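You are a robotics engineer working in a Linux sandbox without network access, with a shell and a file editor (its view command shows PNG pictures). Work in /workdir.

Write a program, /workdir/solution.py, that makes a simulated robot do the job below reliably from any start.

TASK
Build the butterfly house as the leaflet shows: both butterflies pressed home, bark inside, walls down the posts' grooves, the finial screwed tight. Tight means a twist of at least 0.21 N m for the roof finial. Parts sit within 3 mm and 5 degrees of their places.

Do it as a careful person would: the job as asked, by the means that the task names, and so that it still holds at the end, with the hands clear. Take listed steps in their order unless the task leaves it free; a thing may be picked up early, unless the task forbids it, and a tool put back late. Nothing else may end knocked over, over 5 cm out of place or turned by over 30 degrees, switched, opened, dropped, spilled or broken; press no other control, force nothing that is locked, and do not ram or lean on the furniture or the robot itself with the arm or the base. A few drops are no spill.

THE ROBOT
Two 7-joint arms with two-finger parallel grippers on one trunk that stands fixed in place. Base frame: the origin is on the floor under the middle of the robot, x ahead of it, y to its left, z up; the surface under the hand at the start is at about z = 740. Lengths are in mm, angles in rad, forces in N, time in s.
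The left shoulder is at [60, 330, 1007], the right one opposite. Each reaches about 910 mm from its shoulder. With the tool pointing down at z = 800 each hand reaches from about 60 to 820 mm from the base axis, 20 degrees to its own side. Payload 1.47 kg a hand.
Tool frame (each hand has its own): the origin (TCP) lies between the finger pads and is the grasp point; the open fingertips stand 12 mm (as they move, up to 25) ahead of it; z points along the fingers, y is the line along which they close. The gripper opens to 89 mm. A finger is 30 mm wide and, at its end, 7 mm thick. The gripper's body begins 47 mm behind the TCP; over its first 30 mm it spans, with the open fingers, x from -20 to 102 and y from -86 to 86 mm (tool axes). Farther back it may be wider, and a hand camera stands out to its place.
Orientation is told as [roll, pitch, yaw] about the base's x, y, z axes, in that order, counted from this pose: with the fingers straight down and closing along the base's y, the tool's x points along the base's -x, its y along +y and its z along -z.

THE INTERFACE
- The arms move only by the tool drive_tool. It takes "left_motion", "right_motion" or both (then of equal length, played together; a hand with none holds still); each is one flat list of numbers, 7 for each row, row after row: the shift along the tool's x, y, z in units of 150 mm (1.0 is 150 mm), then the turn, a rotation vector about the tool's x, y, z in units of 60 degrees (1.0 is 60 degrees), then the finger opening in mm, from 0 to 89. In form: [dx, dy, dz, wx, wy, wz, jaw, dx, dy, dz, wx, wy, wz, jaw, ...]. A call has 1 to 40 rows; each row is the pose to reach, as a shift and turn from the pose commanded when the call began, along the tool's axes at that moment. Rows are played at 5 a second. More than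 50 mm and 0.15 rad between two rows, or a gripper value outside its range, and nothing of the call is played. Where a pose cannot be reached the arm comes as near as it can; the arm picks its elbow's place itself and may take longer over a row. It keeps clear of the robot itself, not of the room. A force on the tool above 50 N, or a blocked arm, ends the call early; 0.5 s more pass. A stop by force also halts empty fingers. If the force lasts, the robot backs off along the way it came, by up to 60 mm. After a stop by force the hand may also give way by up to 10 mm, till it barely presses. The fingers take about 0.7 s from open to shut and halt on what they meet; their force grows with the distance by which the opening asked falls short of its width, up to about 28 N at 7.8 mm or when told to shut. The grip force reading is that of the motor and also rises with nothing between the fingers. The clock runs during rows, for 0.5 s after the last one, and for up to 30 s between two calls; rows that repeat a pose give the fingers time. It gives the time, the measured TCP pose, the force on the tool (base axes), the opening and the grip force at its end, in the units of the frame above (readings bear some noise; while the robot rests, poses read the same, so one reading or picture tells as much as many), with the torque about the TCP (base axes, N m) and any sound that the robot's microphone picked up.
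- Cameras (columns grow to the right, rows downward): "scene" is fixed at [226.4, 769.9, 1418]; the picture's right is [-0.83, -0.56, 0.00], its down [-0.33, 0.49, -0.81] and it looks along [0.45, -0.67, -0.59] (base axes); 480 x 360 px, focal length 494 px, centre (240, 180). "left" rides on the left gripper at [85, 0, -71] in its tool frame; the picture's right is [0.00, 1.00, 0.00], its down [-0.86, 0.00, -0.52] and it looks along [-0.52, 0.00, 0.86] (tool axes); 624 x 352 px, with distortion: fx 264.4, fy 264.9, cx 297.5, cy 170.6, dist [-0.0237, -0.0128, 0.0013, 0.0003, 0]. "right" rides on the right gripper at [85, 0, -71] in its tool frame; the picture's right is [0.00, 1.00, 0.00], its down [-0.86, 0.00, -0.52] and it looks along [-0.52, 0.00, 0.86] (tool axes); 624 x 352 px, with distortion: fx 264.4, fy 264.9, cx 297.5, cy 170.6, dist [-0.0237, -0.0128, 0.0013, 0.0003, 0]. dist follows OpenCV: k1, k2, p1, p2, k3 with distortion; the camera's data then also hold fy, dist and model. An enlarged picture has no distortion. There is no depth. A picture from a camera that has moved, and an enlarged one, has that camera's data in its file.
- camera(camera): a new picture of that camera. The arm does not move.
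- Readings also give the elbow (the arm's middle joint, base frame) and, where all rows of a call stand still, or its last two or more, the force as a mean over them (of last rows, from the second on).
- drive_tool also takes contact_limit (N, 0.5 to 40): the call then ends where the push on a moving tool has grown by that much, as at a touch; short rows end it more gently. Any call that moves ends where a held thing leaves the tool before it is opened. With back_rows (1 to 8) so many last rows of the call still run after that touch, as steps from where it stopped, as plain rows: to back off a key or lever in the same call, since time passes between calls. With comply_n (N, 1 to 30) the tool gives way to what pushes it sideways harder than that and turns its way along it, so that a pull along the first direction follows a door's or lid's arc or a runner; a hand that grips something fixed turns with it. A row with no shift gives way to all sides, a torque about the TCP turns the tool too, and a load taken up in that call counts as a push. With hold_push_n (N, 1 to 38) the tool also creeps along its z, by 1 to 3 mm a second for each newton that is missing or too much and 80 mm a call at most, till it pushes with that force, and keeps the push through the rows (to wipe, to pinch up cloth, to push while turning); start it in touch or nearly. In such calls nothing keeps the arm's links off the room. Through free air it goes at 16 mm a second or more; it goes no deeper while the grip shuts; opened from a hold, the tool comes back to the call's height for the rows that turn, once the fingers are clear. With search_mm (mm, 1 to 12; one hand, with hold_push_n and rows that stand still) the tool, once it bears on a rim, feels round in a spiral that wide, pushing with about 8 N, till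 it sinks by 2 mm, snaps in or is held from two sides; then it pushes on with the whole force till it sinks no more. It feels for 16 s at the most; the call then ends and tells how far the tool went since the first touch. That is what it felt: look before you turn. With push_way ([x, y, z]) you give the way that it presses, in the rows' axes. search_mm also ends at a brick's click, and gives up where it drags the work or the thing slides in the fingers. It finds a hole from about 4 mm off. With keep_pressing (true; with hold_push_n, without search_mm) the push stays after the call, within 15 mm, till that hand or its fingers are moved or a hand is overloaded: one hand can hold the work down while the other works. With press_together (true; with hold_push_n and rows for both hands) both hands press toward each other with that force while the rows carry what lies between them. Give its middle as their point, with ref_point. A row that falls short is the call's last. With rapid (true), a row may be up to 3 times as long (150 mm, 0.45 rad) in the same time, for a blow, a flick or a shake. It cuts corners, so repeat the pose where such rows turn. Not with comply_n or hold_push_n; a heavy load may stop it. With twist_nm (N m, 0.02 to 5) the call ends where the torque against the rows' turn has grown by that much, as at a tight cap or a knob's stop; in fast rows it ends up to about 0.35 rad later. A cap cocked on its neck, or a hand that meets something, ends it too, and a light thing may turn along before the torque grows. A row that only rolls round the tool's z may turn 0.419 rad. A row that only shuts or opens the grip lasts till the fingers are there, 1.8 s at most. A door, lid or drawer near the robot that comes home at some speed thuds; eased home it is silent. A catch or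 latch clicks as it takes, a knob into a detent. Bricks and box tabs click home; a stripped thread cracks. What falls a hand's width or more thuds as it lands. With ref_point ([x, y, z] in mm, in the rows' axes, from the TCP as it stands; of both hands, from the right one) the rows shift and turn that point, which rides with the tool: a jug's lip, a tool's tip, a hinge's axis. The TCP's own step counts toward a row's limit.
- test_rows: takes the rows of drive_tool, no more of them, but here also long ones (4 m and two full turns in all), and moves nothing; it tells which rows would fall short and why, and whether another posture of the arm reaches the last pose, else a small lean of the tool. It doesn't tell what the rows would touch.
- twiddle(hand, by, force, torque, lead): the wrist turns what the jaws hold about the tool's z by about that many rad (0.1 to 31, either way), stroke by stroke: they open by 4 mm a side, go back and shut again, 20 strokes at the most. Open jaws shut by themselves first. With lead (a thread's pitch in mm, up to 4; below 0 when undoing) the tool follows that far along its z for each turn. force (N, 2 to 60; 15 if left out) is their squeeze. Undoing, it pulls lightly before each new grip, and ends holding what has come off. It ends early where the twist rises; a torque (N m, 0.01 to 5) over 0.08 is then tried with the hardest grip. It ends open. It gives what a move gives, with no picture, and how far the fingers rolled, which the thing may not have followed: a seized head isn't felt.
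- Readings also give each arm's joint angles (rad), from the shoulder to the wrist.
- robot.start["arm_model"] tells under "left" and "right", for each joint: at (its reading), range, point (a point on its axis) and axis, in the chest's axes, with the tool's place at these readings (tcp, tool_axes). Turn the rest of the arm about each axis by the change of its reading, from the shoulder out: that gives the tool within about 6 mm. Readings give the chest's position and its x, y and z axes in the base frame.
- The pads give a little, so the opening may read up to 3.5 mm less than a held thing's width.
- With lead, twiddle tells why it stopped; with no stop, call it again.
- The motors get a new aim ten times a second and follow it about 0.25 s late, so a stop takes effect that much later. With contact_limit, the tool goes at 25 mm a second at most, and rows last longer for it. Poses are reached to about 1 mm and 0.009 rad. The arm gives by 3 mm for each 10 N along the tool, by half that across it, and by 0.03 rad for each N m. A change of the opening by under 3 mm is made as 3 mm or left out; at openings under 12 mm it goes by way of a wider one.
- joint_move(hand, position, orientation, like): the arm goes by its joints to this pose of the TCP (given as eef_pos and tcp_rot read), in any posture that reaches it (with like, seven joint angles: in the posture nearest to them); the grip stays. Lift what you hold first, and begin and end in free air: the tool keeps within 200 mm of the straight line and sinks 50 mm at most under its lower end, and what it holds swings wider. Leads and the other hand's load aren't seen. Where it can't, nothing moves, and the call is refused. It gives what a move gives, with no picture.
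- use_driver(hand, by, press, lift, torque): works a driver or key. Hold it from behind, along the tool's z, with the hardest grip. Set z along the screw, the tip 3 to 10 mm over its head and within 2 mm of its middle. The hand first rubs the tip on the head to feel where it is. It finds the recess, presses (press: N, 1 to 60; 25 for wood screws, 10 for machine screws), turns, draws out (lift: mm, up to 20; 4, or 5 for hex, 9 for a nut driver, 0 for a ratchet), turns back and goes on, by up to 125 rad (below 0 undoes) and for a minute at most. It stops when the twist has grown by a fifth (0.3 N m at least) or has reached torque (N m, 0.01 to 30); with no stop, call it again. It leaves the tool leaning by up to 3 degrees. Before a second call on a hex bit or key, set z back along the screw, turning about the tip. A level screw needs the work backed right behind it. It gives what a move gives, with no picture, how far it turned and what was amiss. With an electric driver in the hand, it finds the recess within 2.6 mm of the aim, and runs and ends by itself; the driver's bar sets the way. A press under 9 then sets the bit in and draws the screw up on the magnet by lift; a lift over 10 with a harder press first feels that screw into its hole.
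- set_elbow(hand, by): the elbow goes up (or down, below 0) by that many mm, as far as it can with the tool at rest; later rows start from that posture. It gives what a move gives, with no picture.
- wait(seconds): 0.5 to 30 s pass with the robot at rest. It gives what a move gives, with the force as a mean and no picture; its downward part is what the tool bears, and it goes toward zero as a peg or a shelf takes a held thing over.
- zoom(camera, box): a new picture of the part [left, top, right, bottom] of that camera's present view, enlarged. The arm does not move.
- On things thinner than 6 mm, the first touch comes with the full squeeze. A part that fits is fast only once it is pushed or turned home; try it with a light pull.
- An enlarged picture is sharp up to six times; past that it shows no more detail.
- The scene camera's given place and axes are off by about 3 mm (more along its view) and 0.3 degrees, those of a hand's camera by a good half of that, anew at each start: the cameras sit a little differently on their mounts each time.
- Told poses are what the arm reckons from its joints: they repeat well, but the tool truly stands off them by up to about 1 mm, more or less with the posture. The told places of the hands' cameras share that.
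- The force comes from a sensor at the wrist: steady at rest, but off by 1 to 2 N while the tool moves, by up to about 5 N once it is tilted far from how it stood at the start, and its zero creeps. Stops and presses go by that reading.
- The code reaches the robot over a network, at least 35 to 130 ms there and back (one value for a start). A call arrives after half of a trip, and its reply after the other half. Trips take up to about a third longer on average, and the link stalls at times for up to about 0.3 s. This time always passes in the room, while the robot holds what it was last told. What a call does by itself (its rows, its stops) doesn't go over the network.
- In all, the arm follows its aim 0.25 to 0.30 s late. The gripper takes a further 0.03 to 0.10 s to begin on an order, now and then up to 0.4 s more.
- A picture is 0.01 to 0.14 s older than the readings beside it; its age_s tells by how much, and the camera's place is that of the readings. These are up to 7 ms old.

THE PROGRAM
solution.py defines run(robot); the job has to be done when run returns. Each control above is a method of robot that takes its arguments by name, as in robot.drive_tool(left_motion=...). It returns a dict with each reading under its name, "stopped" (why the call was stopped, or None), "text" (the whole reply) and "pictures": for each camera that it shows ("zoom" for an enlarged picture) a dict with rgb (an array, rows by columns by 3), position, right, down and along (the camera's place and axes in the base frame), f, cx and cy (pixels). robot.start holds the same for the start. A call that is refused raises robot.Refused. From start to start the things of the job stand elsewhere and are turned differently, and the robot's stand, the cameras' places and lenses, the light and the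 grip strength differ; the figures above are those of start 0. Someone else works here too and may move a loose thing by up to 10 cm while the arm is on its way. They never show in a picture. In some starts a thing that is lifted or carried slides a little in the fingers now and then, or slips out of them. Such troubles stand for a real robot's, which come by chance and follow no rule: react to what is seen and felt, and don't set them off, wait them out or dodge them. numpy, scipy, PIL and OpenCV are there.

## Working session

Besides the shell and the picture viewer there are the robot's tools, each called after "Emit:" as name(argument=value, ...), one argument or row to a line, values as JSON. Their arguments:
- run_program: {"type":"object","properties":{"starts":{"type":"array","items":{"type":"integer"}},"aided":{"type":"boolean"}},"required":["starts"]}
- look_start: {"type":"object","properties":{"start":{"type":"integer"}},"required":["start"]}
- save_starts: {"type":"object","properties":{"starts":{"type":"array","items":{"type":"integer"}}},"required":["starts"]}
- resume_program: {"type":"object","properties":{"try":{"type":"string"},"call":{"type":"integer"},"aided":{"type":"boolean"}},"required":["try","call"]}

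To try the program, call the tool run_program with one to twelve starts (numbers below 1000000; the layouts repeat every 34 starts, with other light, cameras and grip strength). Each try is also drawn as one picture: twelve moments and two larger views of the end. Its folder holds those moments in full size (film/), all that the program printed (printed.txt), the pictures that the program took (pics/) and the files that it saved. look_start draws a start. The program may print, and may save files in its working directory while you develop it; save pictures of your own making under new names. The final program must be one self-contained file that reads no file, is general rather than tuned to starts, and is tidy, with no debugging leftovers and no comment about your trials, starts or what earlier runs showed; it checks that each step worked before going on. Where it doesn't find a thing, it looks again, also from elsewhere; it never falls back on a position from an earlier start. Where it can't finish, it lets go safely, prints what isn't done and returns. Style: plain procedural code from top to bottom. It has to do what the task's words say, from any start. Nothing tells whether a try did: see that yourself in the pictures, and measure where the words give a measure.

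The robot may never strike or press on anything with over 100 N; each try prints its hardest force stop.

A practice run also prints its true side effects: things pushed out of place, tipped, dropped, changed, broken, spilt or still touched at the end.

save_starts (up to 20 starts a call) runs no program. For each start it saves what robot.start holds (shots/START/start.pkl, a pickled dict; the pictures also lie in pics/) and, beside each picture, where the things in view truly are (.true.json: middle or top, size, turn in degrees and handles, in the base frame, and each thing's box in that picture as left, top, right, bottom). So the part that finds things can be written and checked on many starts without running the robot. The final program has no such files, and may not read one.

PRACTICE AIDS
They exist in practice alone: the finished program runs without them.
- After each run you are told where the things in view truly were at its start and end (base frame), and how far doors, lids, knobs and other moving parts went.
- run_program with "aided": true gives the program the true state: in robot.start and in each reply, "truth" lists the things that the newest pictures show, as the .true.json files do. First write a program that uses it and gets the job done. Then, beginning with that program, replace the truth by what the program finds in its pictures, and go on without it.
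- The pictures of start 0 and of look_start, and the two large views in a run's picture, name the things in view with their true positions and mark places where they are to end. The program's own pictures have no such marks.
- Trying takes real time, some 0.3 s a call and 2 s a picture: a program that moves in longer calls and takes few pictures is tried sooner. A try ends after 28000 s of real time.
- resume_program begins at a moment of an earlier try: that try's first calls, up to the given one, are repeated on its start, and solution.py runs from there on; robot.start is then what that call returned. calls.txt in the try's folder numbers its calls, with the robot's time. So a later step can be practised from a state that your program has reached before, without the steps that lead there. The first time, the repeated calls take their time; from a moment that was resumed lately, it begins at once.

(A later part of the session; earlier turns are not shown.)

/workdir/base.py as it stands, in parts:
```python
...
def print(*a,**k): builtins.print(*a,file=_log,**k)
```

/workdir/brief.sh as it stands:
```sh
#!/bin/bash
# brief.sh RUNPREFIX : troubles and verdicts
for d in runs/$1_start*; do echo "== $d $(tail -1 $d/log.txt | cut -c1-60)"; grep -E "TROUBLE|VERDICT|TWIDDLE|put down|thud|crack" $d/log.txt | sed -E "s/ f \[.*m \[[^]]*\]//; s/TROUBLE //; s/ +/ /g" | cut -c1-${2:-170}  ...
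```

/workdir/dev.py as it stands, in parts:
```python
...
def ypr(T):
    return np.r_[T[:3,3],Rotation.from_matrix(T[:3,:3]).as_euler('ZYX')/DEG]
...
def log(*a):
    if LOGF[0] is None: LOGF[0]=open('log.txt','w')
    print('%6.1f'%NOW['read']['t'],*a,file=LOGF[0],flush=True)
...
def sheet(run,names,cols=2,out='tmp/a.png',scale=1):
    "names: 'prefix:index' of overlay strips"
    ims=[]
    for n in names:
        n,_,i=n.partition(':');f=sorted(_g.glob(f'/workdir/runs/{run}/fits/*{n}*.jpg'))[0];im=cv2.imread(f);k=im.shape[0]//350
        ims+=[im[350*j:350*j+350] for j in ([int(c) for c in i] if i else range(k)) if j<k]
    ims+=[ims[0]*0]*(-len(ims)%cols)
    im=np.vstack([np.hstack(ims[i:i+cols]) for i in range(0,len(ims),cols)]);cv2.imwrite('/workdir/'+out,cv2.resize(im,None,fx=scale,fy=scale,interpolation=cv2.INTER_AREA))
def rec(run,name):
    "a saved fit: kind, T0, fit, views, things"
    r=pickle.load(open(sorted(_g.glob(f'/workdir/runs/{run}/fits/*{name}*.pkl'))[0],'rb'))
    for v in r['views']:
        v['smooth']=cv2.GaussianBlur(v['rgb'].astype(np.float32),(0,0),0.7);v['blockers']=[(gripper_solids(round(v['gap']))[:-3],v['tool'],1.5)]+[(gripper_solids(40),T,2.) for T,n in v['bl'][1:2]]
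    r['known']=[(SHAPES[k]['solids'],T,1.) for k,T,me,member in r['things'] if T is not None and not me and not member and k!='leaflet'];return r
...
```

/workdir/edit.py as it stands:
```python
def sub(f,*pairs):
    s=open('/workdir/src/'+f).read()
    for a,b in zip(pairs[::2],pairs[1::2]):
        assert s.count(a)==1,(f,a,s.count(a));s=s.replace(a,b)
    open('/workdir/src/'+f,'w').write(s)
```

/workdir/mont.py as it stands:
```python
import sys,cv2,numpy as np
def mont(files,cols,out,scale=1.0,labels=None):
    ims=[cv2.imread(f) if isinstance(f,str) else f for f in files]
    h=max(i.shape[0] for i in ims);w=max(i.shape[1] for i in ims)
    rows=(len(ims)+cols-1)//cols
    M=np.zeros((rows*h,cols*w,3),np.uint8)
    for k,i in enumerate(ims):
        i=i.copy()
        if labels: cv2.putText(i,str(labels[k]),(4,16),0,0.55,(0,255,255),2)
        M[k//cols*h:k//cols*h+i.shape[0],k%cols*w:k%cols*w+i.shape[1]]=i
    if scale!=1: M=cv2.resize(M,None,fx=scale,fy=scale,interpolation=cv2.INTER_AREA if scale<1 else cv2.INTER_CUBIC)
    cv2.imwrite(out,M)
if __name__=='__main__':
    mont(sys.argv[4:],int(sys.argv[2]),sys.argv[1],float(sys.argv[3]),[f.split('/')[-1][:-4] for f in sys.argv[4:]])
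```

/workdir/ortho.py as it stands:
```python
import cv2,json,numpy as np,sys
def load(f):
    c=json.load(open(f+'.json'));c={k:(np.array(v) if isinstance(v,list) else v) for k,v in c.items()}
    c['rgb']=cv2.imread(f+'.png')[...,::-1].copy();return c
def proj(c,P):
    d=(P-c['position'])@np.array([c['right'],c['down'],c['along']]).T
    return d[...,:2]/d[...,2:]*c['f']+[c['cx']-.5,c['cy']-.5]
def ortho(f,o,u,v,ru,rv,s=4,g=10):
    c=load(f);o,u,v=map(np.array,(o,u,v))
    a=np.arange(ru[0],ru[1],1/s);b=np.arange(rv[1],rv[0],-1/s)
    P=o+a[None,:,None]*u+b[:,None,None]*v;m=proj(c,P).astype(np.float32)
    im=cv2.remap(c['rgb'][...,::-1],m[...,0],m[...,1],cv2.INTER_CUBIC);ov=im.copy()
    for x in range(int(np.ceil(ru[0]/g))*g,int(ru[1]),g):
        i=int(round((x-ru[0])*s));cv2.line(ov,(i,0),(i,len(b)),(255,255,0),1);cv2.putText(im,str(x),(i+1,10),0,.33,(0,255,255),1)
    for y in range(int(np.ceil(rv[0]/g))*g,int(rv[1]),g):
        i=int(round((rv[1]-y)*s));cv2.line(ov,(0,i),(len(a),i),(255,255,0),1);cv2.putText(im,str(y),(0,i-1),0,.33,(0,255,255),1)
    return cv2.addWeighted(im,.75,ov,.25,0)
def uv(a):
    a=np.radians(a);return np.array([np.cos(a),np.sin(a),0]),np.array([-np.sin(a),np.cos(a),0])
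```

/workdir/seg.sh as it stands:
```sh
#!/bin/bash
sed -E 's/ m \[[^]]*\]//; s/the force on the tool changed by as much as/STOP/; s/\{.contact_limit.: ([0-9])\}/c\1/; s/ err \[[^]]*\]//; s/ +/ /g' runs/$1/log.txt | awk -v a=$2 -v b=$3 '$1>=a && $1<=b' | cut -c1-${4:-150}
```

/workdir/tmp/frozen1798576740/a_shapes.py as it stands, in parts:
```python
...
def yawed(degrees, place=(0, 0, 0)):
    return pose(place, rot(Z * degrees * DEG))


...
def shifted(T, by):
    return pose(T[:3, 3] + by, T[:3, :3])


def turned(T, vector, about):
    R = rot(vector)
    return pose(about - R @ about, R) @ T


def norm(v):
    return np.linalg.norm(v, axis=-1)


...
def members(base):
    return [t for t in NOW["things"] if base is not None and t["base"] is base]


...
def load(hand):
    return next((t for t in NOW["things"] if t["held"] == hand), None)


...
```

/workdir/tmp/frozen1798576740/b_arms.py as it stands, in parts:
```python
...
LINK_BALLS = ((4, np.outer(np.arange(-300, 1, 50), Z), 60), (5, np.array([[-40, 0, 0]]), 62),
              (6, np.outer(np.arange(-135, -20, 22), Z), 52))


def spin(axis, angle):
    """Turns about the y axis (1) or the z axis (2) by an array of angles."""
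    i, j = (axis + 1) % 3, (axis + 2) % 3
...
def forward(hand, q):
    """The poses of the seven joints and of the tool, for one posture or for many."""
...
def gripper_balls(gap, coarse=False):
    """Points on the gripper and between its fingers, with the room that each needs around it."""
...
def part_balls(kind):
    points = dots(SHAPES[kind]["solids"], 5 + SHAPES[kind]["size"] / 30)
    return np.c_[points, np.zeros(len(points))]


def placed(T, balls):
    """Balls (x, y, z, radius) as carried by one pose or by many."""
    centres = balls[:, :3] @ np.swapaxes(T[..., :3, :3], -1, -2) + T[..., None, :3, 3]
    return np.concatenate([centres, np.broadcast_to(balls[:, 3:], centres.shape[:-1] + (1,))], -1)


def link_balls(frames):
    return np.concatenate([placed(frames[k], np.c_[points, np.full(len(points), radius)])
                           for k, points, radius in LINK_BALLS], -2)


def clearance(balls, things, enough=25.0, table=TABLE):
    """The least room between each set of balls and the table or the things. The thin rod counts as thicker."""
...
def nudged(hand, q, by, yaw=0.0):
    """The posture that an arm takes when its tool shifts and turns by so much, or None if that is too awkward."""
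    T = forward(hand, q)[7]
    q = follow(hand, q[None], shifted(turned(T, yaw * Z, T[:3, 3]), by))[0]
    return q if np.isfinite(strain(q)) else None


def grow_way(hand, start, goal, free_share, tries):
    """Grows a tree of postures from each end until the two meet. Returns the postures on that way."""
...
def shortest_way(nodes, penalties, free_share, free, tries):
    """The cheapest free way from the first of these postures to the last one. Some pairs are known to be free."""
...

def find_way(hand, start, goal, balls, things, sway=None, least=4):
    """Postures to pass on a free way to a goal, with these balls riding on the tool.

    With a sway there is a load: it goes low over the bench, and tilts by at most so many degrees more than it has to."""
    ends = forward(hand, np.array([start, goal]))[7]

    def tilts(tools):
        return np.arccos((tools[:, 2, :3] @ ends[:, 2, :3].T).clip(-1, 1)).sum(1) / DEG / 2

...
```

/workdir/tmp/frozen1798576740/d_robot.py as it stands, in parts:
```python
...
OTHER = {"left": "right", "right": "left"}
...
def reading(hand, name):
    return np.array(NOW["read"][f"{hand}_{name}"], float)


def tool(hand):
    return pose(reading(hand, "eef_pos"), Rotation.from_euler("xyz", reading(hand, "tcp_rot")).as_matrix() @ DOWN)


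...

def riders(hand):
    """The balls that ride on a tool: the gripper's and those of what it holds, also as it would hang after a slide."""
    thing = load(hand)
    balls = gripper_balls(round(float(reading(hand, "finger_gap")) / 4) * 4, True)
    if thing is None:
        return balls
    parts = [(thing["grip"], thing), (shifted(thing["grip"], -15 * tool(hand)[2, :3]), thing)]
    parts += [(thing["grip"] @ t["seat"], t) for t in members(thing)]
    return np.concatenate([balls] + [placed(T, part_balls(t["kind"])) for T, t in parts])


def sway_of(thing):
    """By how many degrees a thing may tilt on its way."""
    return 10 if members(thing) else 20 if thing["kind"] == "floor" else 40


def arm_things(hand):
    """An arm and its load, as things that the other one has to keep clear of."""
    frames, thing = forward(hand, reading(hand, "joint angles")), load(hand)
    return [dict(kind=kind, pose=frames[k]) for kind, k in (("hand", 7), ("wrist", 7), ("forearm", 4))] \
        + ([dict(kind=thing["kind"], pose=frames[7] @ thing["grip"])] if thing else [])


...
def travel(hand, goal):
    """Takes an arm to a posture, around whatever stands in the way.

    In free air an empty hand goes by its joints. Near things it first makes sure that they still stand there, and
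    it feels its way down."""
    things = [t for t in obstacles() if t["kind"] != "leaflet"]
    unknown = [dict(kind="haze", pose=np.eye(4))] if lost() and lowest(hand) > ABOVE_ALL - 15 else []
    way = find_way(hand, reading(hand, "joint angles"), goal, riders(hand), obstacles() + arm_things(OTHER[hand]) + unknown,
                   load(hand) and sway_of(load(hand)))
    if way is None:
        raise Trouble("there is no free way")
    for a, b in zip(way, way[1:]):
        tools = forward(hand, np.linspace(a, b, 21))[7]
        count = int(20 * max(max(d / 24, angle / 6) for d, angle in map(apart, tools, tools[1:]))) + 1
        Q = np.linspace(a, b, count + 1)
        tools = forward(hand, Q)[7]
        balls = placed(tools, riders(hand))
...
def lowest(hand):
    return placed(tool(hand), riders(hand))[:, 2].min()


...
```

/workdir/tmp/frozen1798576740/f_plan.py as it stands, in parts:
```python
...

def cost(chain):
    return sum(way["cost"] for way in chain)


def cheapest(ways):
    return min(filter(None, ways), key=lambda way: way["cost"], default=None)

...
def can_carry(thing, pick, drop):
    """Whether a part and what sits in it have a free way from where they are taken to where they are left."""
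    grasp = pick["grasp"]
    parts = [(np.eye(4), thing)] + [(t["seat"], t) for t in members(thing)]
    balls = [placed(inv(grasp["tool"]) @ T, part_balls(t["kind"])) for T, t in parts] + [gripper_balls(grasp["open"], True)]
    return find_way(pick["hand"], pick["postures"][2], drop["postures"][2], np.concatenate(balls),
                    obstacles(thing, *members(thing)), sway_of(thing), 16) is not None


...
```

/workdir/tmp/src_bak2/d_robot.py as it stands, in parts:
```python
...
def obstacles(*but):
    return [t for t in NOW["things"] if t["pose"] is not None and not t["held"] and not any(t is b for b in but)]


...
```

```bash
cd /workdir && ./seg.sh 022_start15 1223 1262 175 | grep -E "is_gone|drive"; ls runs/022_start15/pics | grep png | awk -F_ '$1>=958 && $1<=1010' | tr '\n' ' '
```

```text
1223.7 FIT is_gone floor m0.87 len4271 moved 4.0 mm 0.6 deg [527.5 8.3 739. 88.9 0.1 0.1] vs truth [-3.2 -0.1 -1.1]
1227.4 #964 drive l at [ 581.4 116.8 1004.2] gap 88.7 f [0.3, -0.4, -0.3] 
1233.6 #967 drive r at [ 420.2 -489.8 1129.9] gap 46.1 f [1.3, 0.2, 0.0] 
1241.0 #972 drive r at [ 654. -181.5 873.8] gap 46.1 f [0.9, 0.1, 0.2] 
1245.2 #974 drive c5 r at [ 654.6 -181.9 814. ] gap 46.1 f [0.6, 0.1, 0.2] 
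1247.0 #975 drive r at [ 655.3 -181.7 813.6] gap 32.0 f [0.7, -0.1, 0.5] 
1248.5 #976 drive r at [ 654.9 -181.7 858.4] gap 32.0 f [0.7, 0.0, -1.8] 
1251.1 #977 drive r at [ 543.7 -211.6 960.4] gap 32.0 f [1.2, 0.1, -1.6] 
1252.2 FIT is_gone floor m0.80 len4216 moved 2.0 mm 0.6 deg [530.7 10.9 739.1 88.8 -0.2 0. ] vs truth [-0.3 1.9 -0.9]
1254.6 #980 drive r at [ 482.2 -77.5 1029.4] gap 32.0 f [1.1, -0.3, -1.5] 
1255.7 FIT is_gone floor m0.80 len4218 moved 1.9 mm 0.6 deg [530.8 10.8 739.1 88.9 -0.1 0. ] vs truth [-0.2 1.9 -0.9]
1257.9 #983 drive r at [ 392.6 12.3 1088.2] gap 32.0 f [1.2, -0.1, -1.5] 
1000_zoom.png 1001_zoom.png 1002_zoom.png 1003_zoom.png 970_zoom.png 971_zoom.png 981_zoom.png 982_zoom.png 983_zoom.png 991_zoom.png 994_zoom.png 995_zoom.png 996_zoom.png 997_zoom.png 
```

```bash
cd /workdir && sed -n '975,988p' runs/022_start15/calls.txt | tr '\n' ';'; ls runs/022_start15/fits | grep jpg | awk -F_ '$1>=975 && $1<=990'; python -c "
import dev
dev.sheet('022_start15',['0979_is_gone','0982_is_gone','0986_refit'])
r=dev.rec('022_start15','0982_is_gone')
for k,T,me,m in r['things']:
    if k in('roof','floor'): print(k,dev.ypr(T))
r=dev.rec('022_start15','0979_is_gone')
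for k,T,me,m in r['things']:
    if k in('roof','floor'): print(k,dev.ypr(T))
r=dev.rec('022_start15','0986_refit')
for k,T,me,m in r['things']:
    if k in('roof','floor'): print(k,dev.ypr(T))
"
```

```text
975 1247.0 s drive_tool;976 1248.5 s drive_tool;977 1251.1 s drive_tool;978 1252.2 s wait;979 1252.4 s zoom;980 1254.6 s drive_tool;981 1255.7 s wait;982 1255.9 s zoom;983 1257.9 s drive_tool;984 1259.0 s wait;985 1259.2 s zoom;986 1259.3 s zoom;987 1262.2 s drive_tool;988 1263.3 s wait;0979_is_gone_floor.jpg
0982_is_gone_floor.jpg
0986_refit_floor.jpg
floor [531.31   9.22 740.23  88.27  -0.12   0.  ]
roof [481.02 -77.56 955.52  -4.95   0.03   0.14]
floor [531.31   9.22 740.23  88.27  -0.12   0.  ]
roof [ 542.94 -212.15  886.42   -7.76    0.03   -0.21]
floor [531.31   9.22 740.23  88.27  -0.12   0.  ]
roof [ 391.58   11.83 1014.12   -1.63   -0.09    0.02]
```

View /workdir/tmp/a.png

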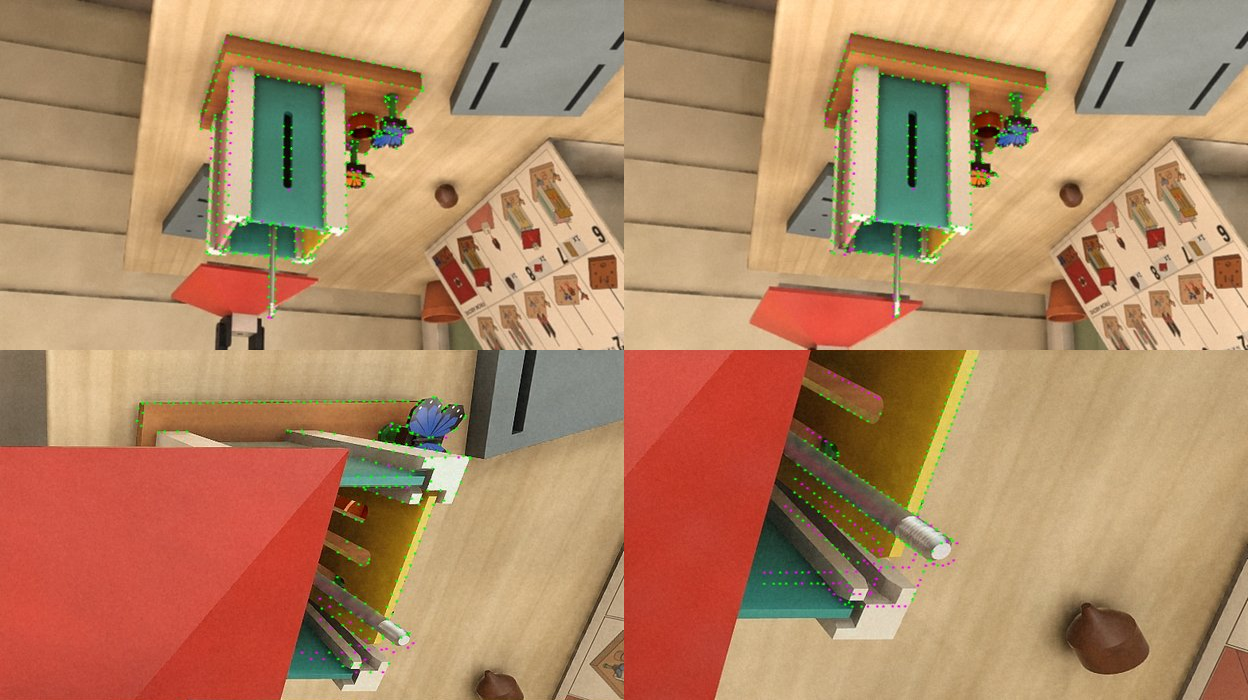

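```bash
cd /workdir && for s in 10 13; do grep -n -iE "above 50|force above|too (high|hard)|overload|exceed" runs/022_start$s/log.txt | cut -c1-220; done; echo; cat runs/022_start*/log.txt | grep -E "^ *[0-9.]+ #" | sed -E 's/.* m \[[^]]*\]//' | sed -E 's/[0-9.]+/N/g' | sort | uniq -c | sort -rn | head -12; ./brief.sh 022 150 6
```

```text
   3947   
   1110   {'stops so far': 'N, the hardest at N N'}
     87   the force on the tool changed by as much as  
     24   {'taken': ''}
     17   the force on the tool changed by as much as  {'stops so far': 'N, the hardest at N N'}
      9   {'heard': 'snap'}
      8   {'fingers rolled': N, 'strokes': N}
      4  the twist at the wrist rose to the torque ask {'fingers rolled': N, 'strokes': N}
      4   {'stops so far': 'N, the hardest at N N', 'fingers rolled': N, 'strokes': N}
      2  the twist at the wrist rose to the torque ask {'stops so far': 'N, the hardest at N N', 'fingers rolled': N, 'strokes': N}
      2   {'right hand out of reach, approached as far as the arm can': 'row N (row N: the arm would meet the other arm; short by N mm and N rad)'}
      2   the force on the tool passed its limit at N {'heard': 'snap', 'stops so far': 'N, the hardest at N N'}
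== runs/022_start1  364.7 NOTE end ['back wall', 'side wall', 'bark rack', 'bar
 282.8 no hand can press on the orange butterfly
 296.9 no hand can press on the orange butterfly
 296.9 no hand can press on the orange butterfly
 296.9 no hand can press on the orange butterfly
 296.9 no hand can press on the orange butterfly
 296.9 no hand can press on the orange butterfly
== runs/022_start10 1477.0 NOTE end []
1459.2 TWIDDLE twist 0.300
1477.0 VERDICT seen 15 of 15; off: []
== runs/022_start12 1536.7 NOTE end []
 315.0 NOTE put down blue butterfly
 517.5 the bark slipped out of the fingers
1524.6 TWIDDLE twist 0.300
1536.7 VERDICT seen 15 of 15; off: []
== runs/022_start13 1665.5 NOTE end []
 543.0 there is no free way
 565.1 there is no free way
1653.9 TWIDDLE twist 0.260
1665.5 VERDICT seen 15 of 15; off: [('bark', [-1.1, -1.4, -0.5], 180, 1666)]
== runs/022_start14 1519.8 NOTE end []
 814.9 the arm stopped on its way
 814.9 the post slipped out of the fingers
1163.3 #1009 drive r at [ 623.2 -194.9 1004.2] gap 0.0 the held thing left the tool; the commanded {'heard': 'thud'}
1163.3 the arm stopped on its way
1163.3 the roof slipped out of the fingers
1507.2 TWIDDLE twist 0.290
== runs/022_start15 1630.6 NOTE end []
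1619.7 TWIDDLE twist 0.280
1630.6 VERDICT seen 15 of 15; off: [('bark', [-6.1, -0.9, -0.5], 7, 1631), ('bark', [-5.1, -0.5, 0.5], 6, 1631)]
== runs/022_start6 1632.5 NOTE end []
 74.6 the floor is not where it was
1619.0 TWIDDLE twist 0.290
1632.5 VERDICT seen 15 of 15; off: []
== runs/022_start7 1224.6 NOTE end ['back wall', 'side wall', 'bark rack', 'bar
 151.7 the floor slipped out of the fingers
 241.4 #175 wait {'seconds': 0.5} l at [ 549.8 103.6 1001.3] gap 5.6 {'heard': 'thud'}
 241.4 the floor does not sit in the fingers as it should
 303.9 NOTE put down floor
 492.4 the fingers did not get hold of the floor
 690.1 the floor is not where it was
```

```bash
cd /workdir && for s in 10 13; do n=$(grep -n "passed its limit" runs/022_start$s/log.txt | cut -d: -f1); sed -n "$((n-9)),$((n+4))p" runs/022_start$s/log.txt | sed -E 's/ m \[[^]]*\]//' | cut -c1-210; echo; done; ./seg.sh 022_start13 500 570 150 | grep -vE "FIT|wait" | head -40
```

```text
 429.8 #353 wait {'seconds': 0.5} l at [596.6 133.9 833.5] gap 0.0 f [0.0, -0.1, 0.2]  
 430.7 #354 drive  l at [596.8 133.5 833.3] gap 0.0 f [-0.7, -0.1, 3.0]  
 431.8 #355 wait {'seconds': 0.5} l at [596.8 133.5 833.2] gap 0.0 f [-0.7, -0.1, 3.1]  
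 432.6 #356 drive  l at [597.1 133.4 832.9] gap 0.0 f [-1.3, -0.4, 6.0]  
 433.6 #357 wait {'seconds': 0.5} l at [597.  133.5 832.9] gap 0.0 f [-1.2, -0.4, 5.9]  
 434.4 #358 drive  l at [597.2 132.9 832.6] gap 0.0 f [-1.6, -1.0, 8.2]  
 435.5 #359 wait {'seconds': 0.5} l at [597.1 132.9 832.5] gap 0.0 f [-1.6, -1.0, 8.2]  
 436.3 #360 drive  l at [597.7 132.4 832.5] gap 0.0 f [-2.2, -1.3, 10.0]  
 437.4 #361 wait {'seconds': 0.5} l at [597.8 132.5 832.4] gap 0.0 f [-2.1, -1.2, 10.0]  
 438.2 #362 drive  l at [597.9 132.9 832.2] gap 0.0 f [-1.5, 0.6, 2.3]  the force on the tool passed its limit at 50 {'heard': 'snap', 'stops so far': '1, the hardest at 50 N'}
 439.3 #363 wait {'seconds': 0.5} l at [598.  132.8 832.3] gap 0.0 f [-0.8, 0.5, 1.5]  {'stops so far': '1, the hardest at 50 N'}
 440.1 #364 drive  l at [598.1 132.7 832.2] gap 0.0 f [-1.2, 1.6, 3.8]  {'stops so far': '1, the hardest at 50 N'}
 441.5 #365 drive  l at [595.9 135.2 890.1] gap 0.0 f [-0.1, -0.3, -0.3]  {'stops so far': '1, the hardest at 50 N'}
 441.5 PUSHED blue butterfly 2.6 snap

 353.1 #264 drive  r at [444.3 107.4 833. ] gap 0.0 f [-0.5, -0.2, 3.9]  
 354.2 #265 wait {'seconds': 0.5} r at [444.3 107.4 833. ] gap 0.0 f [-0.1, -0.4, 3.9]  
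 355.0 #266 drive  r at [445.4 107.3 832.8] gap 0.0 f [-0.5, -1.1, 7.4]  
 356.2 #267 wait {'seconds': 0.5} r at [445.4 107.3 832.8] gap 0.0 f [-0.6, -0.9, 6.8]  
 357.0 #268 drive  r at [445.9 107.3 832.7] gap 0.0 f [-0.8, -1.8, 9.8]  
 358.2 #269 wait {'seconds': 0.5} r at [445.9 107.3 832.7] gap 0.0 f [-0.7, -1.6, 9.8]  
 359.0 #270 drive  r at [446.  107.1 832.5] gap 0.0 f [-0.7, -2.2, 12.5]  
 360.1 #271 wait {'seconds': 0.5} r at [446.  107.2 832.5] gap 0.0 f [-0.7, -2.0, 12.4]  
 361.0 #272 drive  r at [446.4 107.3 832.1] gap 0.0 f [-0.9, -2.5, 13.4]  
 362.0 #273 wait {'seconds': 0.5} r at [445.6 107.3 832. ] gap 0.0 f [-1.4, 0.0, 2.1]  the force on the tool passed its limit at 50 {'heard': 'snap', 'stops so far': '1, the hardest at 50 N'}
 362.9 #274 drive  r at [446.5 107.3 832. ] gap 0.0 f [-1.3, -0.2, 4.2]  {'stops so far': '1, the hardest at 50 N'}
 364.0 #275 wait {'seconds': 0.5} r at [446.6 107.4 832. ] gap 0.0 f [-1.3, -0.3, 4.3]  {'stops so far': '1, the hardest at 50 N'}
 364.9 #276 drive  r at [446.6 107.4 832. ] gap 0.0 f [-2.7, -2.0, 7.6]  {'stops so far': '1, the hardest at 50 N'}
 366.3 #277 drive  r at [443.2 106.  887.5] gap 0.0 f [0.1, 0.3, 0.3]  {'stops so far': '1, the hardest at 50 N'}

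 501.6 #377 drive c5 r at [445.1 3.8 842.8] gap 0.0 f [-0.1, 0.5, 0.5] {'stops so far': '1, the hardest at 50 N'}
 504.6 #379 drive c3 r at [445.3 3.4 833. ] gap 0.0 f [-0.1, 0.7, 0.7] STOP {'stops so far': '1, the hardest at 50 N'}
 506.6 #381 drive r at [445.1 4.2 832.9] gap 0.0 f [-0.7, -0.2, 3.8] {'stops so far': '1, the hardest at 50 N'}
 508.6 #383 drive r at [445.5 4.2 832.7] gap 0.0 f [-0.6, -0.7, 7.2] {'stops so far': '1, the hardest at 50 N'}
 510.5 #385 drive r at [446.5 4.3 832.7] gap 0.0 f [-0.8, -1.6, 10.2] {'stops so far': '1, the hardest at 50 N'}
 512.5 #387 drive r at [446.9 4.3 832.6] gap 0.0 f [-1.2, -1.7, 12.0] {'stops so far': '1, the hardest at 50 N'}
 514.5 #389 drive r at [446.6 4.6 831.6] gap 0.0 f [-1.7, -3.2, 14.5] {'heard': 'snap', 'stops so far': '1, the hardest at 50 N'}
 516.5 #391 drive r at [446.5 4.7 831.5] gap 0.0 f [-3.7, -4.0, 18.2] {'stops so far': '1, the hardest at 50 N'}
 517.9 #392 drive r at [442.7 3.1 880.9] gap 0.0 f [-0.2, 0.6, 0.1] {'stops so far': '1, the hardest at 50 N'}
 517.9 PUSHED blue butterfly 1.4 snap
 517.9 MOVE bark right 65 40 [ 465. -121. 748. 3. -1. -0.]
 519.9 #393 drive r at [442.8 3.1 880.6] gap 54.0 f [-0.3, 1.0, 0.1] {'stops so far': '1, the hardest at 50 N'}
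 522.1 #394 drive r at [424.2 16. 984.6] gap 54.0 f [0.0, 0.6, -0.2] {'stops so far': '1, the hardest at 50 N'}
 523.6 #395 joint r at [ 341.8 25.1 1123. ] gap 54.0 f [0.1, 0.8, 0.2] {'stops so far': '1, the hardest at 50 N'}
 526.3 #396 joint r at [422.4 -14. 987. ] gap 54.0 f [-0.4, -0.2, 0.5] {'stops so far': '1, the hardest at 50 N'}
 528.9 #397 drive {'contact_limit': 10} r at [436.7 -26.2 941. ] gap 54.0 f [0.1, -0.5, 0.5] {'stops so far': '1, the hardest at 50 N'}
 531.1 #398 drive {'contact_limit': 10} r at [448.8 -37.5 905.9] gap 54.0 f [-0.1, -0.9, 0.5] {'stops so far': '1, the hardest at 50 N'}
 533.0 #399 drive {'contact_limit': 10} r at [458.9 -41.2 886.1] gap 54.0 f [-0.3, -1.8, 1.1] {'stops so far': '1, the hardest at 50 N'}
 533.0 travelled, posture off 0.01
 535.7 #404 drive r at [459.3 -40.5 883.2] gap 54.0 f [-0.2, -1.5, 1.0] {'stops so far': '1, the hardest at 50 N'}
 539.8 #406 drive c5 r at [461.9 -94.3 859.9] gap 54.0 f [0.0, -1.4, 1.0] {'stops so far': '1, the hardest at 50 N'}
 541.6 #407 drive r at [461. -93.5 860. ] gap 40.0 f [-0.2, -1.5, 1.1] {'stops so far': '1, the hardest at 50 N'}
 543.0 #408 drive r at [461.8 -93.7 904.3] gap 40.0 f [0.0, -1.7, 0.7] {'stops so far': '1, the hardest at 50 N'}
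 543.0 took
 543.0 NOTE no way right [ 462. -94. 904. -87. -65. -180.] [ 553. 49. 909. 90. -65. -180.]
 543.0 TROUBLE there is no free way
 554.2 #409 drive l at [ 419.5 490.1 1129.7] gap 88.8 f [0.0, -0.9, 0.0] {'stops so far': '1, the hardest at 50 N'}
 556.4 #410 joint l at [ 575.3 229.5 1150. ] gap 88.8 f [0.1, -0.9, 0.1] {'stops so far': '1, the hardest at 50 N'}
 556.4 travelled, posture off 0.01
 565.1 #439 joint l at [ 419.8 490.5 1129.9] gap 88.8 f [-0.3, -1.2, 0.3] {'stops so far': '1, the hardest at 50 N'}
 565.1 travelled, posture off 0.01
 565.1 NOTE no way right [ 462. -94. 904. -87. -65. -180.] [ 553. 49. 909. 90. -65. -180.]
 565.1 TROUBLE there is no free way
```

```bash
cd /workdir && cat > t29.py <<'EOF'
from dev import *
import re,glob
for d in sorted(glob.glob('runs/02[2]_start*')+glob.glob('runs/019_start*')):
    L=open(d+'/log.txt').read().split('\n')
    for i,l in enumerate(L):
        if 'PUSHED' in l and 'butterfly' in l:
            j=max(k for k in range(i) if 'FIT refit floor' in L[k]);n=max(int(m) for x in L[j-6:j] for m in re.findall(r'#(\d+)',x))
            f=[x for x in glob.glob(d+'/fits/*refit_floor.pkl') if n<=int(os.path.basename(x)[:4])<=n+3]
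            r=pickle.load(open(f[0],'rb'));U=r['views'][0]['tool'];F=r['fit']['pose'];rel=inv(F)@U
            fs=[(float(re.search(r'f \[[^,]*, [^,]*, ([^\]]*)\]',x)[1]),x) for x in L[j:i] if ' f [' in x]
            k=next((k for k,(f,x) in enumerate(fs) if 'snap' in x),None)
            P=np.array([float(v) for v in re.search(r'at \[([^\]]*)\]',fs[-2][1])[1].split()])
            print(d[5:],l[7:45],'yaw of tool x',round(np.arctan2(rel[1,0],rel[0,0])/DEG),'spike' if any('passed' in x for f,x in fs) else '', 'before',fs[k-1][0] if k else None,'at',at(inv(F),P).round(1),'zs',[re.search(r'at \[([^\]]*)\]',x)[1].split()[2] for f,x in fs[k-1:k+2]] if k else '')
EOF
python t29.py
```

```text
019_start11 PUSHED orange butterfly 1.6 snap yaw of tool x -180  before 13.5 at [ -50.9 -110.7   91.4] zs ['832.6', '831.6', '831.6']
019_start11 PUSHED blue butterfly 2.0 snap yaw of tool x -60  before 17.9 at [  49.3 -109.5   91.7] zs ['832.3', '831.2', '831.3']
019_start2 PUSHED orange butterfly 1.4 snap yaw of tool x -180  before 10.8 at [ -51.3 -110.3   91.1] zs ['832.6', '831.7', '831.7']
019_start2 PUSHED blue butterfly 1.6 snap yaw of tool x -180  before 12.1 at [  52.2 -110.1   91.4] zs ['832.9', '832.', '832.']
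019_start3 PUSHED orange butterfly 1.1 snap yaw of tool x 0  before 16.5 at [ -50.6 -109.9   90.8] zs ['832.', '831.3', '831.3']
019_start3 PUSHED blue butterfly 2.2 snap yaw of tool x 30  before 14.4 at [  52.6 -109.6   91.9] zs ['832.6', '831.5', '831.5']
019_start32 PUSHED orange butterfly 2.9 snap yaw of tool x -60  before 10.6 at [ -53.2 -108.4   92.6] zs ['832.6', '831.8', '831.8']
019_start32 PUSHED blue butterfly 2.5 snap yaw of tool x 30  before 14.1 at [  52.2 -110.    92.3] zs ['832.7', '831.6', '831.5']
019_start4 PUSHED orange butterfly 2.5 snap yaw of tool x 180  before 12.2 at [ -51.5 -110.1   92.2] zs ['832.3', '831.8', '831.8']
019_start4 PUSHED blue butterfly 2.8 snap yaw of tool x -60  before 8.8 at [  51.6 -108.6   92.5] zs ['832.4', '831.7', '831.6']
019_start5 PUSHED orange butterfly 3.1 snap yaw of tool x -60  before 9.3 at [ -53.6 -108.3   92.8] zs ['832.4', '831.7', '831.7']
019_start5 PUSHED blue butterfly 2.4 snap yaw of tool x -30  before 12.3 at [  50.1 -109.6   92.1] zs ['831.8', '831.3', '831.3']
019_start8 PUSHED orange butterfly 2.0 snap yaw of tool x 0  before 5.6 at [ -53.  -107.1   91.7] zs ['832.5', '831.4', '831.4']
019_start8 PUSHED blue butterfly 1.8 snap yaw of tool x 0  before 6.8 at [  51.4 -107.    91.5] zs ['832.6', '831.3', '831.3']
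019_start9 PUSHED orange butterfly 2.4 snap yaw of tool x -150  before 12.2 at [ -53.1 -106.1   92.2] zs ['831.8', '831.5', '831.4']
019_start9 PUSHED blue butterfly 1.7 snap yaw of tool x -180  before 10.3 at [  51.4 -105.9   91.4] zs ['832.', '831.6', '831.5']
022_start10 PUSHED orange butterfly 1.2 snap yaw of tool x 0  before 11.9 at [ -51.6 -110.1   90.9] zs ['832.7', '832.2', '832.2']
022_start10 PUSHED blue butterfly 2.6 snap yaw of tool x -60 spike before 10.0 at [  49.3 -108.3   92.3] zs ['832.4', '832.2', '832.3']
022_start12 PUSHED orange butterfly 1.3 snap yaw of tool x -180  before 15.2 at [ -53.  -106.1   91. ] zs ['832.3', '831.8', '831.8']
022_start12 PUSHED blue butterfly 1.3 snap yaw of tool x -180  before 12.7 at [  51.8 -106.2   91. ] zs ['832.4', '831.6', '831.6']
022_start13 PUSHED orange butterfly 2.1 snap yaw of tool x -180 spike before 13.4 at [ -53.  -105.4   91.8] zs ['832.1', '832.', '832.']
022_start13 PUSHED blue butterfly 1.4 snap yaw of tool x 180  before 12.0 at [  51.3 -105.9   91.1] zs ['832.6', '831.6', '831.6']
022_start14 PUSHED orange butterfly 1.6 snap yaw of tool x 0  before 10.5 at [ -51.4 -109.7   91.3] zs ['832.', '831.', '831.']
022_start14 PUSHED blue butterfly 2.4 snap yaw of tool x -180  before 11.2 at [  52.1 -109.3   92.1] zs ['831.8', '831.', '831.']
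022_start15 PUSHED orange butterfly 2.1 snap yaw of tool x -180  before 17.7 at [ -50.4 -110.    91.8] zs ['831.9', '831.3', '831.3']
022_start15 PUSHED blue butterfly 2.9 snap yaw of tool x 0  before 8.1 at [  52.7 -108.8   92.6] zs ['831.9', '831.1', '831.1']
022_start6 PUSHED blue butterfly 2.3 snap yaw of tool x -180  before 10.7 at [  51.2 -106.8   92. ] zs ['832.2', '831.2', '831.2']
022_start6 PUSHED orange butterfly 2.4 snap yaw of tool x -180  before 6.8 at [ -52.5 -106.8   92.1] zs ['832.', '831.5', '831.5']
```

```bash
cd /workdir && cp -r src tmp/src_bak6
python - <<'EOF'
from edit import sub
s=open('src/b_arms.py').read()
i=s.index('def find_way(')
s=s[:i]+'''def level_ways(hand, start, goal):
    """Ways on which the tool rises, goes across and turns about the vertical alone, then sinks; the lowest first."""
    A, B = forward(hand, np.array([start, goal]))[7]
    R, across = B[:3, :3] @ A[:3, :3].T, (B - A)[:3, 3] * (1, 1, 0)
    yaw = np.arctan2(R[1, 0] - R[0, 1], R[0, 0] + R[1, 1])
    turn = min((yaw, yaw - 2 * np.pi * np.sign(yaw)), key=lambda turn: abs(abs(turn) - abs(goal[6] - start[6])))
    turns, shifts = int(abs(turn) / 0.45) + 1, int(norm(across) / 120) + 1
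    turning, shifting = [(0 * Z, turn / turns)] * turns, [(across / shifts, 0)] * shifts
    both = [(across / max(turns, shifts), turn / max(turns, shifts))] * max(turns, shifts)
    for lift, steps in itertools.product((0, 40, 80, 120, 160), (both, shifting + turning, turning + shifting)):
        way = [start]
        for step in [((max(0, (B - A)[2, 3]) + lift) * Z, 0)] + steps:
            way.append(nudged(hand, way[-1], *step))
            if way[-1] is None:
                break
        else:
            yield way + [goal]


def find_way(hand, start, goal, groups, things, sway=None, tries=len(SEARCHES)):
    """Postures to pass on a free way to a goal, with these groups of balls riding on the tool.

    With a sway there is a load: it goes low over the bench, and tilts by at most so many degrees more than it has to."""
    ends = forward(hand, np.array([start, goal]))[7]

    def tilts(tools):
        return np.arccos((tools[:, 2, :3] @ ends[:, 2, :3].T).clip(-1, 1)).sum(1) / DEG / 2

    def room(Q):
        frames = forward(hand, Q)
        tools, riding = frames[7], [placed(frames[7], balls) for balls in groups]
        front = tools[:, 0, 3] - 355 - 3 * wanted if sway else riding[0][..., 0].min(1) - 240
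        spare = np.stack([clearance(balls, things, 40.0) for balls in riding + [link_balls(frames)]] + [front], 1)
        if sway:
            spare[(tilts(tools) > tilts(ends)[0] + sway) | (tools[:, 2, 3] > max(1100, *ends[:, 2, 3]) + 90)] = -np.inf
        return tools, spare

    def free_share(a, b):
        swing = norm(forward(hand, a)[7][:3, 3] - forward(hand, b)[7][:3, 3]) + 200 * np.abs(a - b).max()
        tools, spare = room(np.linspace(a, b, int(swing / 14) + 3))
        far = norm(tools[:, None, :3, 3] - ends[:, :3, 3])[..., None]
        free = (spare > np.minimum(wanted, (np.minimum(room_at_ends, wanted) - 3 + wanted / 120 * far).min(1))).all(1)
        return 1 if free.all() else max(0, free.argmin() - 1) / len(free)

    vias = []
    for wanted, search, count in SEARCHES[:tries]:
        room_at_ends = room(np.array([start, goal]))[1]
        for (T, q), k in itertools.product(zip(ends, (start, goal)), range(count * (search == "vias"))):
            aside = RNG.normal(size=3) * (60, 60, 0) * (k % 3) - RNG.uniform(0, 80) * T[:3, 2] * (k % 2)
            via = nudged(hand, q, 240 * ((0.618 * k + wanted / 50) % 1) ** 1.5 * Z + aside)
            if via is not None and room(via[None])[1].min() > wanted:
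                vias.append(via)
        if search == "vias":
            nodes = [start, *vias, goal]
        elif search == "trees":
            nodes = grow_way(hand, start, goal, free_share, count)
        else:
            nodes = next((way for way in (level_ways(hand, start, goal) if sway else ())
                          if all(free_share(a, b) == 1 for a, b in zip(way, way[1:]))), [])
        if nodes:
            nodes = np.array(nodes)
            height = (forward(hand, nodes)[7][:, 2, 3] - ends[:, 2, 3].max()).clip(0) * bool(sway)
            free = set() if search == "vias" else {(k, k + 1) for k in range(len(nodes))}
            way = shortest_way(nodes, 0.2 + height / 120, free_share, free, 200)
            if way is not None:
                return way
    return None
'''
open('src/b_arms.py','w').write(s)
sub('b_arms.py','''              (6, np.outer(np.arange(-135, -20, 22), Z), 52))
''','''              (6, np.outer(np.arange(-135, -20, 22), Z), 52))
# The searches for a way, in their order: the room that is wanted, the kind of search and its effort.
SEARCHES = ((25, "vias", 0), (25, "level", 0), (25, "vias", 30), (16, "level", 0), (16, "vias", 30), (16, "trees", 200),
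            (9, "level", 0), (9, "trees", 300), (4, "trees", 500))
''')
sub('d_robot.py','''def riders(hand):
    """The balls that ride on a tool: the gripper's and those of what it holds, also as it would hang after a slide."""
    thing = load(hand)
    balls = gripper_balls(round(float(reading(hand, "finger_gap")) / 4) * 4, True)
    if thing is None:
        return balls
    parts = [(thing["grip"], thing), (shifted(thing["grip"], -15 * tool(hand)[2, :3]), thing)]
    parts += [(thing["grip"] @ t["seat"], t) for t in members(thing)]
    return np.concatenate([balls] + [placed(T, part_balls(t["kind"])) for T, t in parts])
''','''def load_balls(thing, grip, down):
    """The balls of a held thing in the tool's frame: as it is held, and as it would hang after a slide or a swing."""
    balls = np.concatenate([part_balls(thing["kind"])] + [placed(t["seat"], part_balls(t["kind"])) for t in members(thing)])
    loose = [shifted(grip, 15 * down)]
    if thing["kind"] == "floor":
        loose += [turned(grip @ yawed(spun), swung * DEG * Y, 12 * Z) for swung, spun in ((7, 7), (-7, -7))]
    return [placed(grip, balls), np.concatenate([placed(T, balls) for T in loose])]


def rider_groups(hand):
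    """The balls that ride on a tool: the gripper's and those of its load."""
    thing = load(hand)
    return [gripper_balls(round(float(reading(hand, "finger_gap")) / 4) * 4, True)] \\
        + (load_balls(thing, thing["grip"], -tool(hand)[2, :3]) if thing else [])


def riders(hand, groups=3):
    return np.concatenate(rider_groups(hand)[:groups])
''','''20 if thing["kind"] == "floor" else 40''','''12 if thing["kind"] == "floor" else 40''',
'''goal, riders(hand), obstacles() + arm_things(OTHER[hand]) + unknown,
                   load(hand)''','''goal, rider_groups(hand), obstacles() + arm_things(OTHER[hand]) + unknown,
                   load(hand)''',
'''    return placed(tool(hand), riders(hand))[:, 2].min()''','''    return placed(tool(hand), riders(hand, 2))[:, 2].min()''')
sub('f_plan.py','''    grasp = pick["grasp"]
    parts = [(np.eye(4), thing)] + [(t["seat"], t) for t in members(thing)]
    balls = [placed(inv(grasp["tool"]) @ T, part_balls(t["kind"])) for T, t in parts] + [gripper_balls(grasp["open"], True)]
    return find_way(pick["hand"], pick["postures"][2], drop["postures"][2], np.concatenate(balls),
                    obstacles(thing, *members(thing)), sway_of(thing), 16) is not None
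''','''    H = pick["grasp"]["tool"]
    groups = [gripper_balls(pick["grasp"]["open"], True)] + load_balls(thing, inv(H), -(pick["pose"] @ H)[2, :3])
    return find_way(pick["hand"], pick["postures"][2], drop["postures"][2], groups,
                    obstacles(thing, *members(thing)), sway_of(thing), 4) is not None
''','''def cost(chain):
    return sum(way["cost"] for way in chain)
''','''def cost(chain):
    """What a chain of ways to take and to leave a part costs, with the turns of the wrist between them."""
    return sum(way["cost"] for way in chain) + sum(abs(pick["postures"][2, 6] - drop["postures"][2, 6]) / 3
                                                   for pick, drop in zip(chain[::2], chain[1::2])
                                                   if "postures" in pick and "postures" in drop)
''')
EOF
grep -n "riders(" src/*.py | cut -c1-150; cat t21.py | head -30; cat mock.py | head -50
```

```text
src/d_robot.py:88:def riders(hand, groups=3):
src/d_robot.py:141:        balls = placed(tools, riders(hand))
src/d_robot.py:152:                    if level == 2 and clearance(placed(tool(hand), riders(hand)), things) > 0:
src/d_robot.py:155:    if np.abs(reading(hand, "joint angles") - goal).max() > 0.3 and clearance(placed(tool(hand), riders(hand)), things) > 12:
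src/d_robot.py:167:    return placed(tool(hand), riders(hand, 2))[:, 2].min()
src/g_hands.py:124:        if clearance(placed(T, riders(hand)), obstacles() + arm_things(OTHER[hand]), 60.0) > 50:
src/g_hands.py:286:    balls = placed(poses, riders(hand)[::3])
from dev import *
for f in sys.argv[1:]:
    a=list(pickle.load(open(f,'rb')));t=time.time()
    if a[5] is True: a[5]=20 if len(a[3])>1200 and np.ptp(a[3][:,2])>330 else 40
    w=find_way(*a)
    if w is not None: T=forward(a[0],np.concatenate([np.linspace(p,q,9) for p,q in zip(w,w[1:])]))[7];tilt=np.arccos(((T[:,:3,:3]@T[0,2,:3])[:,2]).clip(-1,1)).max()/DEG
    print(f[-16:],a[5],'%.1fs'%(time.time()-t),None if w is None else ('tilt %.0f'%tilt,'n',len(w),'top %.0f'%T[:,2,3].max()))
"kinematic stand-in for smoke tests"
import pickle,sys,runpy,os
import dev as D
import numpy as np
from scipy.spatial.transform import Rotation
class Robot:
    class Refused(Exception): pass
    def __init__(s,n=0):
        s.start=pickle.load(open(f'/workdir/shots/{n}/start.pkl','rb'));s.r=dict(s.start);s.q={h:np.array(s.start[h+'_joint angles']) for h in D.HANDS}
    def out(s,**k):
        for h in D.HANDS:
            T=D.forward(h,s.q[h])[7];s.r[h+'_eef_pos']=T[:3,3].tolist();s.r[h+'_tcp_rot']=Rotation.from_matrix(T[:3,:3]@D.DOWN).as_euler('xyz').tolist();s.r[h+'_joint angles']=s.q[h].tolist()
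        return dict(s.r,**k)
    def joint_move(s,hand,position,orientation,like):
        s.r['t']+=.7+np.abs(s.q[hand]-like).max();s.q[hand]=np.array(like);return s.out()
    def twiddle(s,**k): return s.out(stopped='tight',text='')
    def wait(s,seconds):
        s.r['t']+=seconds;return s.out()
    def drive_tool(s,**k):
        for h in D.HANDS:
            if h+'_motion' in k:
                rows=np.reshape(k[h+'_motion'],(-1,7));T0=D.forward(h,s.q[h])[7];assert len(rows)<=40
                for r in rows:
                    s.q[h]=D.follow(h,s.q[h][None],T0@D.pose(r[:3]*150,D.rot(r[3:6]*60*D.DEG)))[0];s.r[h+'_finger_gap']=r[6] or D.NOW.get('w',0);s.r['t']+=.2
                assert np.isfinite(s.q[h]).all()
        return s.out(**(dict(heard='snap') if sys._getframe(3).f_code.co_name=='glide' and sys._getframe(4).f_code.co_name=='push_home' or sys._getframe(4).f_code.co_name=='glide' and sys._getframe(5).f_code.co_name=='push_home' else {}))
    def zoom(s,camera,box):
        T=D.forward(camera,s.q[camera])[7]@D.CAMERA;k=624/(box[2]-box[0])
        return s.out(pictures=dict(zoom=dict(rgb=np.full((350,624,3),128,np.uint8),position=T[:3,3],right=T[:3,0],down=T[:3,1],along=T[:3,2],f=264.4*k,cx=(297.5-box[0])*k,cy=(170.6-box[1])*k)))
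class SurveyRobot(Robot):
    "zooms are made from the saved tiles (first station only)"
    def __init__(s,n):
        super().__init__(n);s.vs=D.survey_data(n)[0];s.zooms=0
        for h in D.HANDS: s.r[h+'_finger_gap']=[v for v in s.vs if v['hand']==h][0]['gap']
    def out(s,**k):
        r=super().out(**k)
        for h in D.HANDS:
            T=[v for v in s.vs if v['hand']==h][0]['tool']
            if D.norm(T[:3,3]-r[h+'_eef_pos'])<4: r[h+'_eef_pos']=T[:3,3].tolist();r[h+'_tcp_rot']=Rotation.from_matrix(T[:3,:3]@D.DOWN).as_euler('xyz').tolist()
        return r
    def zoom(s,camera,box):
        s.zooms+=1;vs=[v for v in s.vs if v['hand']==camera and v['tag']!='park'];C=D.inv(vs[0]['from base'])
        if D.norm(D.forward(camera,s.q[camera])[7][:3,3]-vs[0]['tool'][:3,3])>4: return super().zoom(camera,box)
        if tuple(box)==(130,200,470,352):
            v=vs[-1];return s.out(pictures=dict(zoom=dict(rgb=v['rgb'],position=C[:3,3],right=C[:3,0],down=C[:3,1],along=C[:3,2],f=v['f'],cx=v['centre'][0]+.5,cy=v['centre'][1]+.5)))
        c=(np.reshape(box,(2,2))-(297.5,170.6))/264.4;u=c.copy()
        for _ in range(8): r2=(u**2).sum(1,keepdims=True);u=c/(1-.0237*r2-.0128*r2**2)
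        f=min(624/(u[1,0]-u[0,0]),350/(u[1,1]-u[0,1]));cc=np.array([312,175])-u.mean(0)*f
        xy=(np.stack(np.meshgrid(np.arange(624)+.5,np.arange(350)+.5),-1)-cc)/f;im=np.zeros((350,624,3),np.uint8)
        for v in sorted(vs,key=lambda v:v['f']):
```

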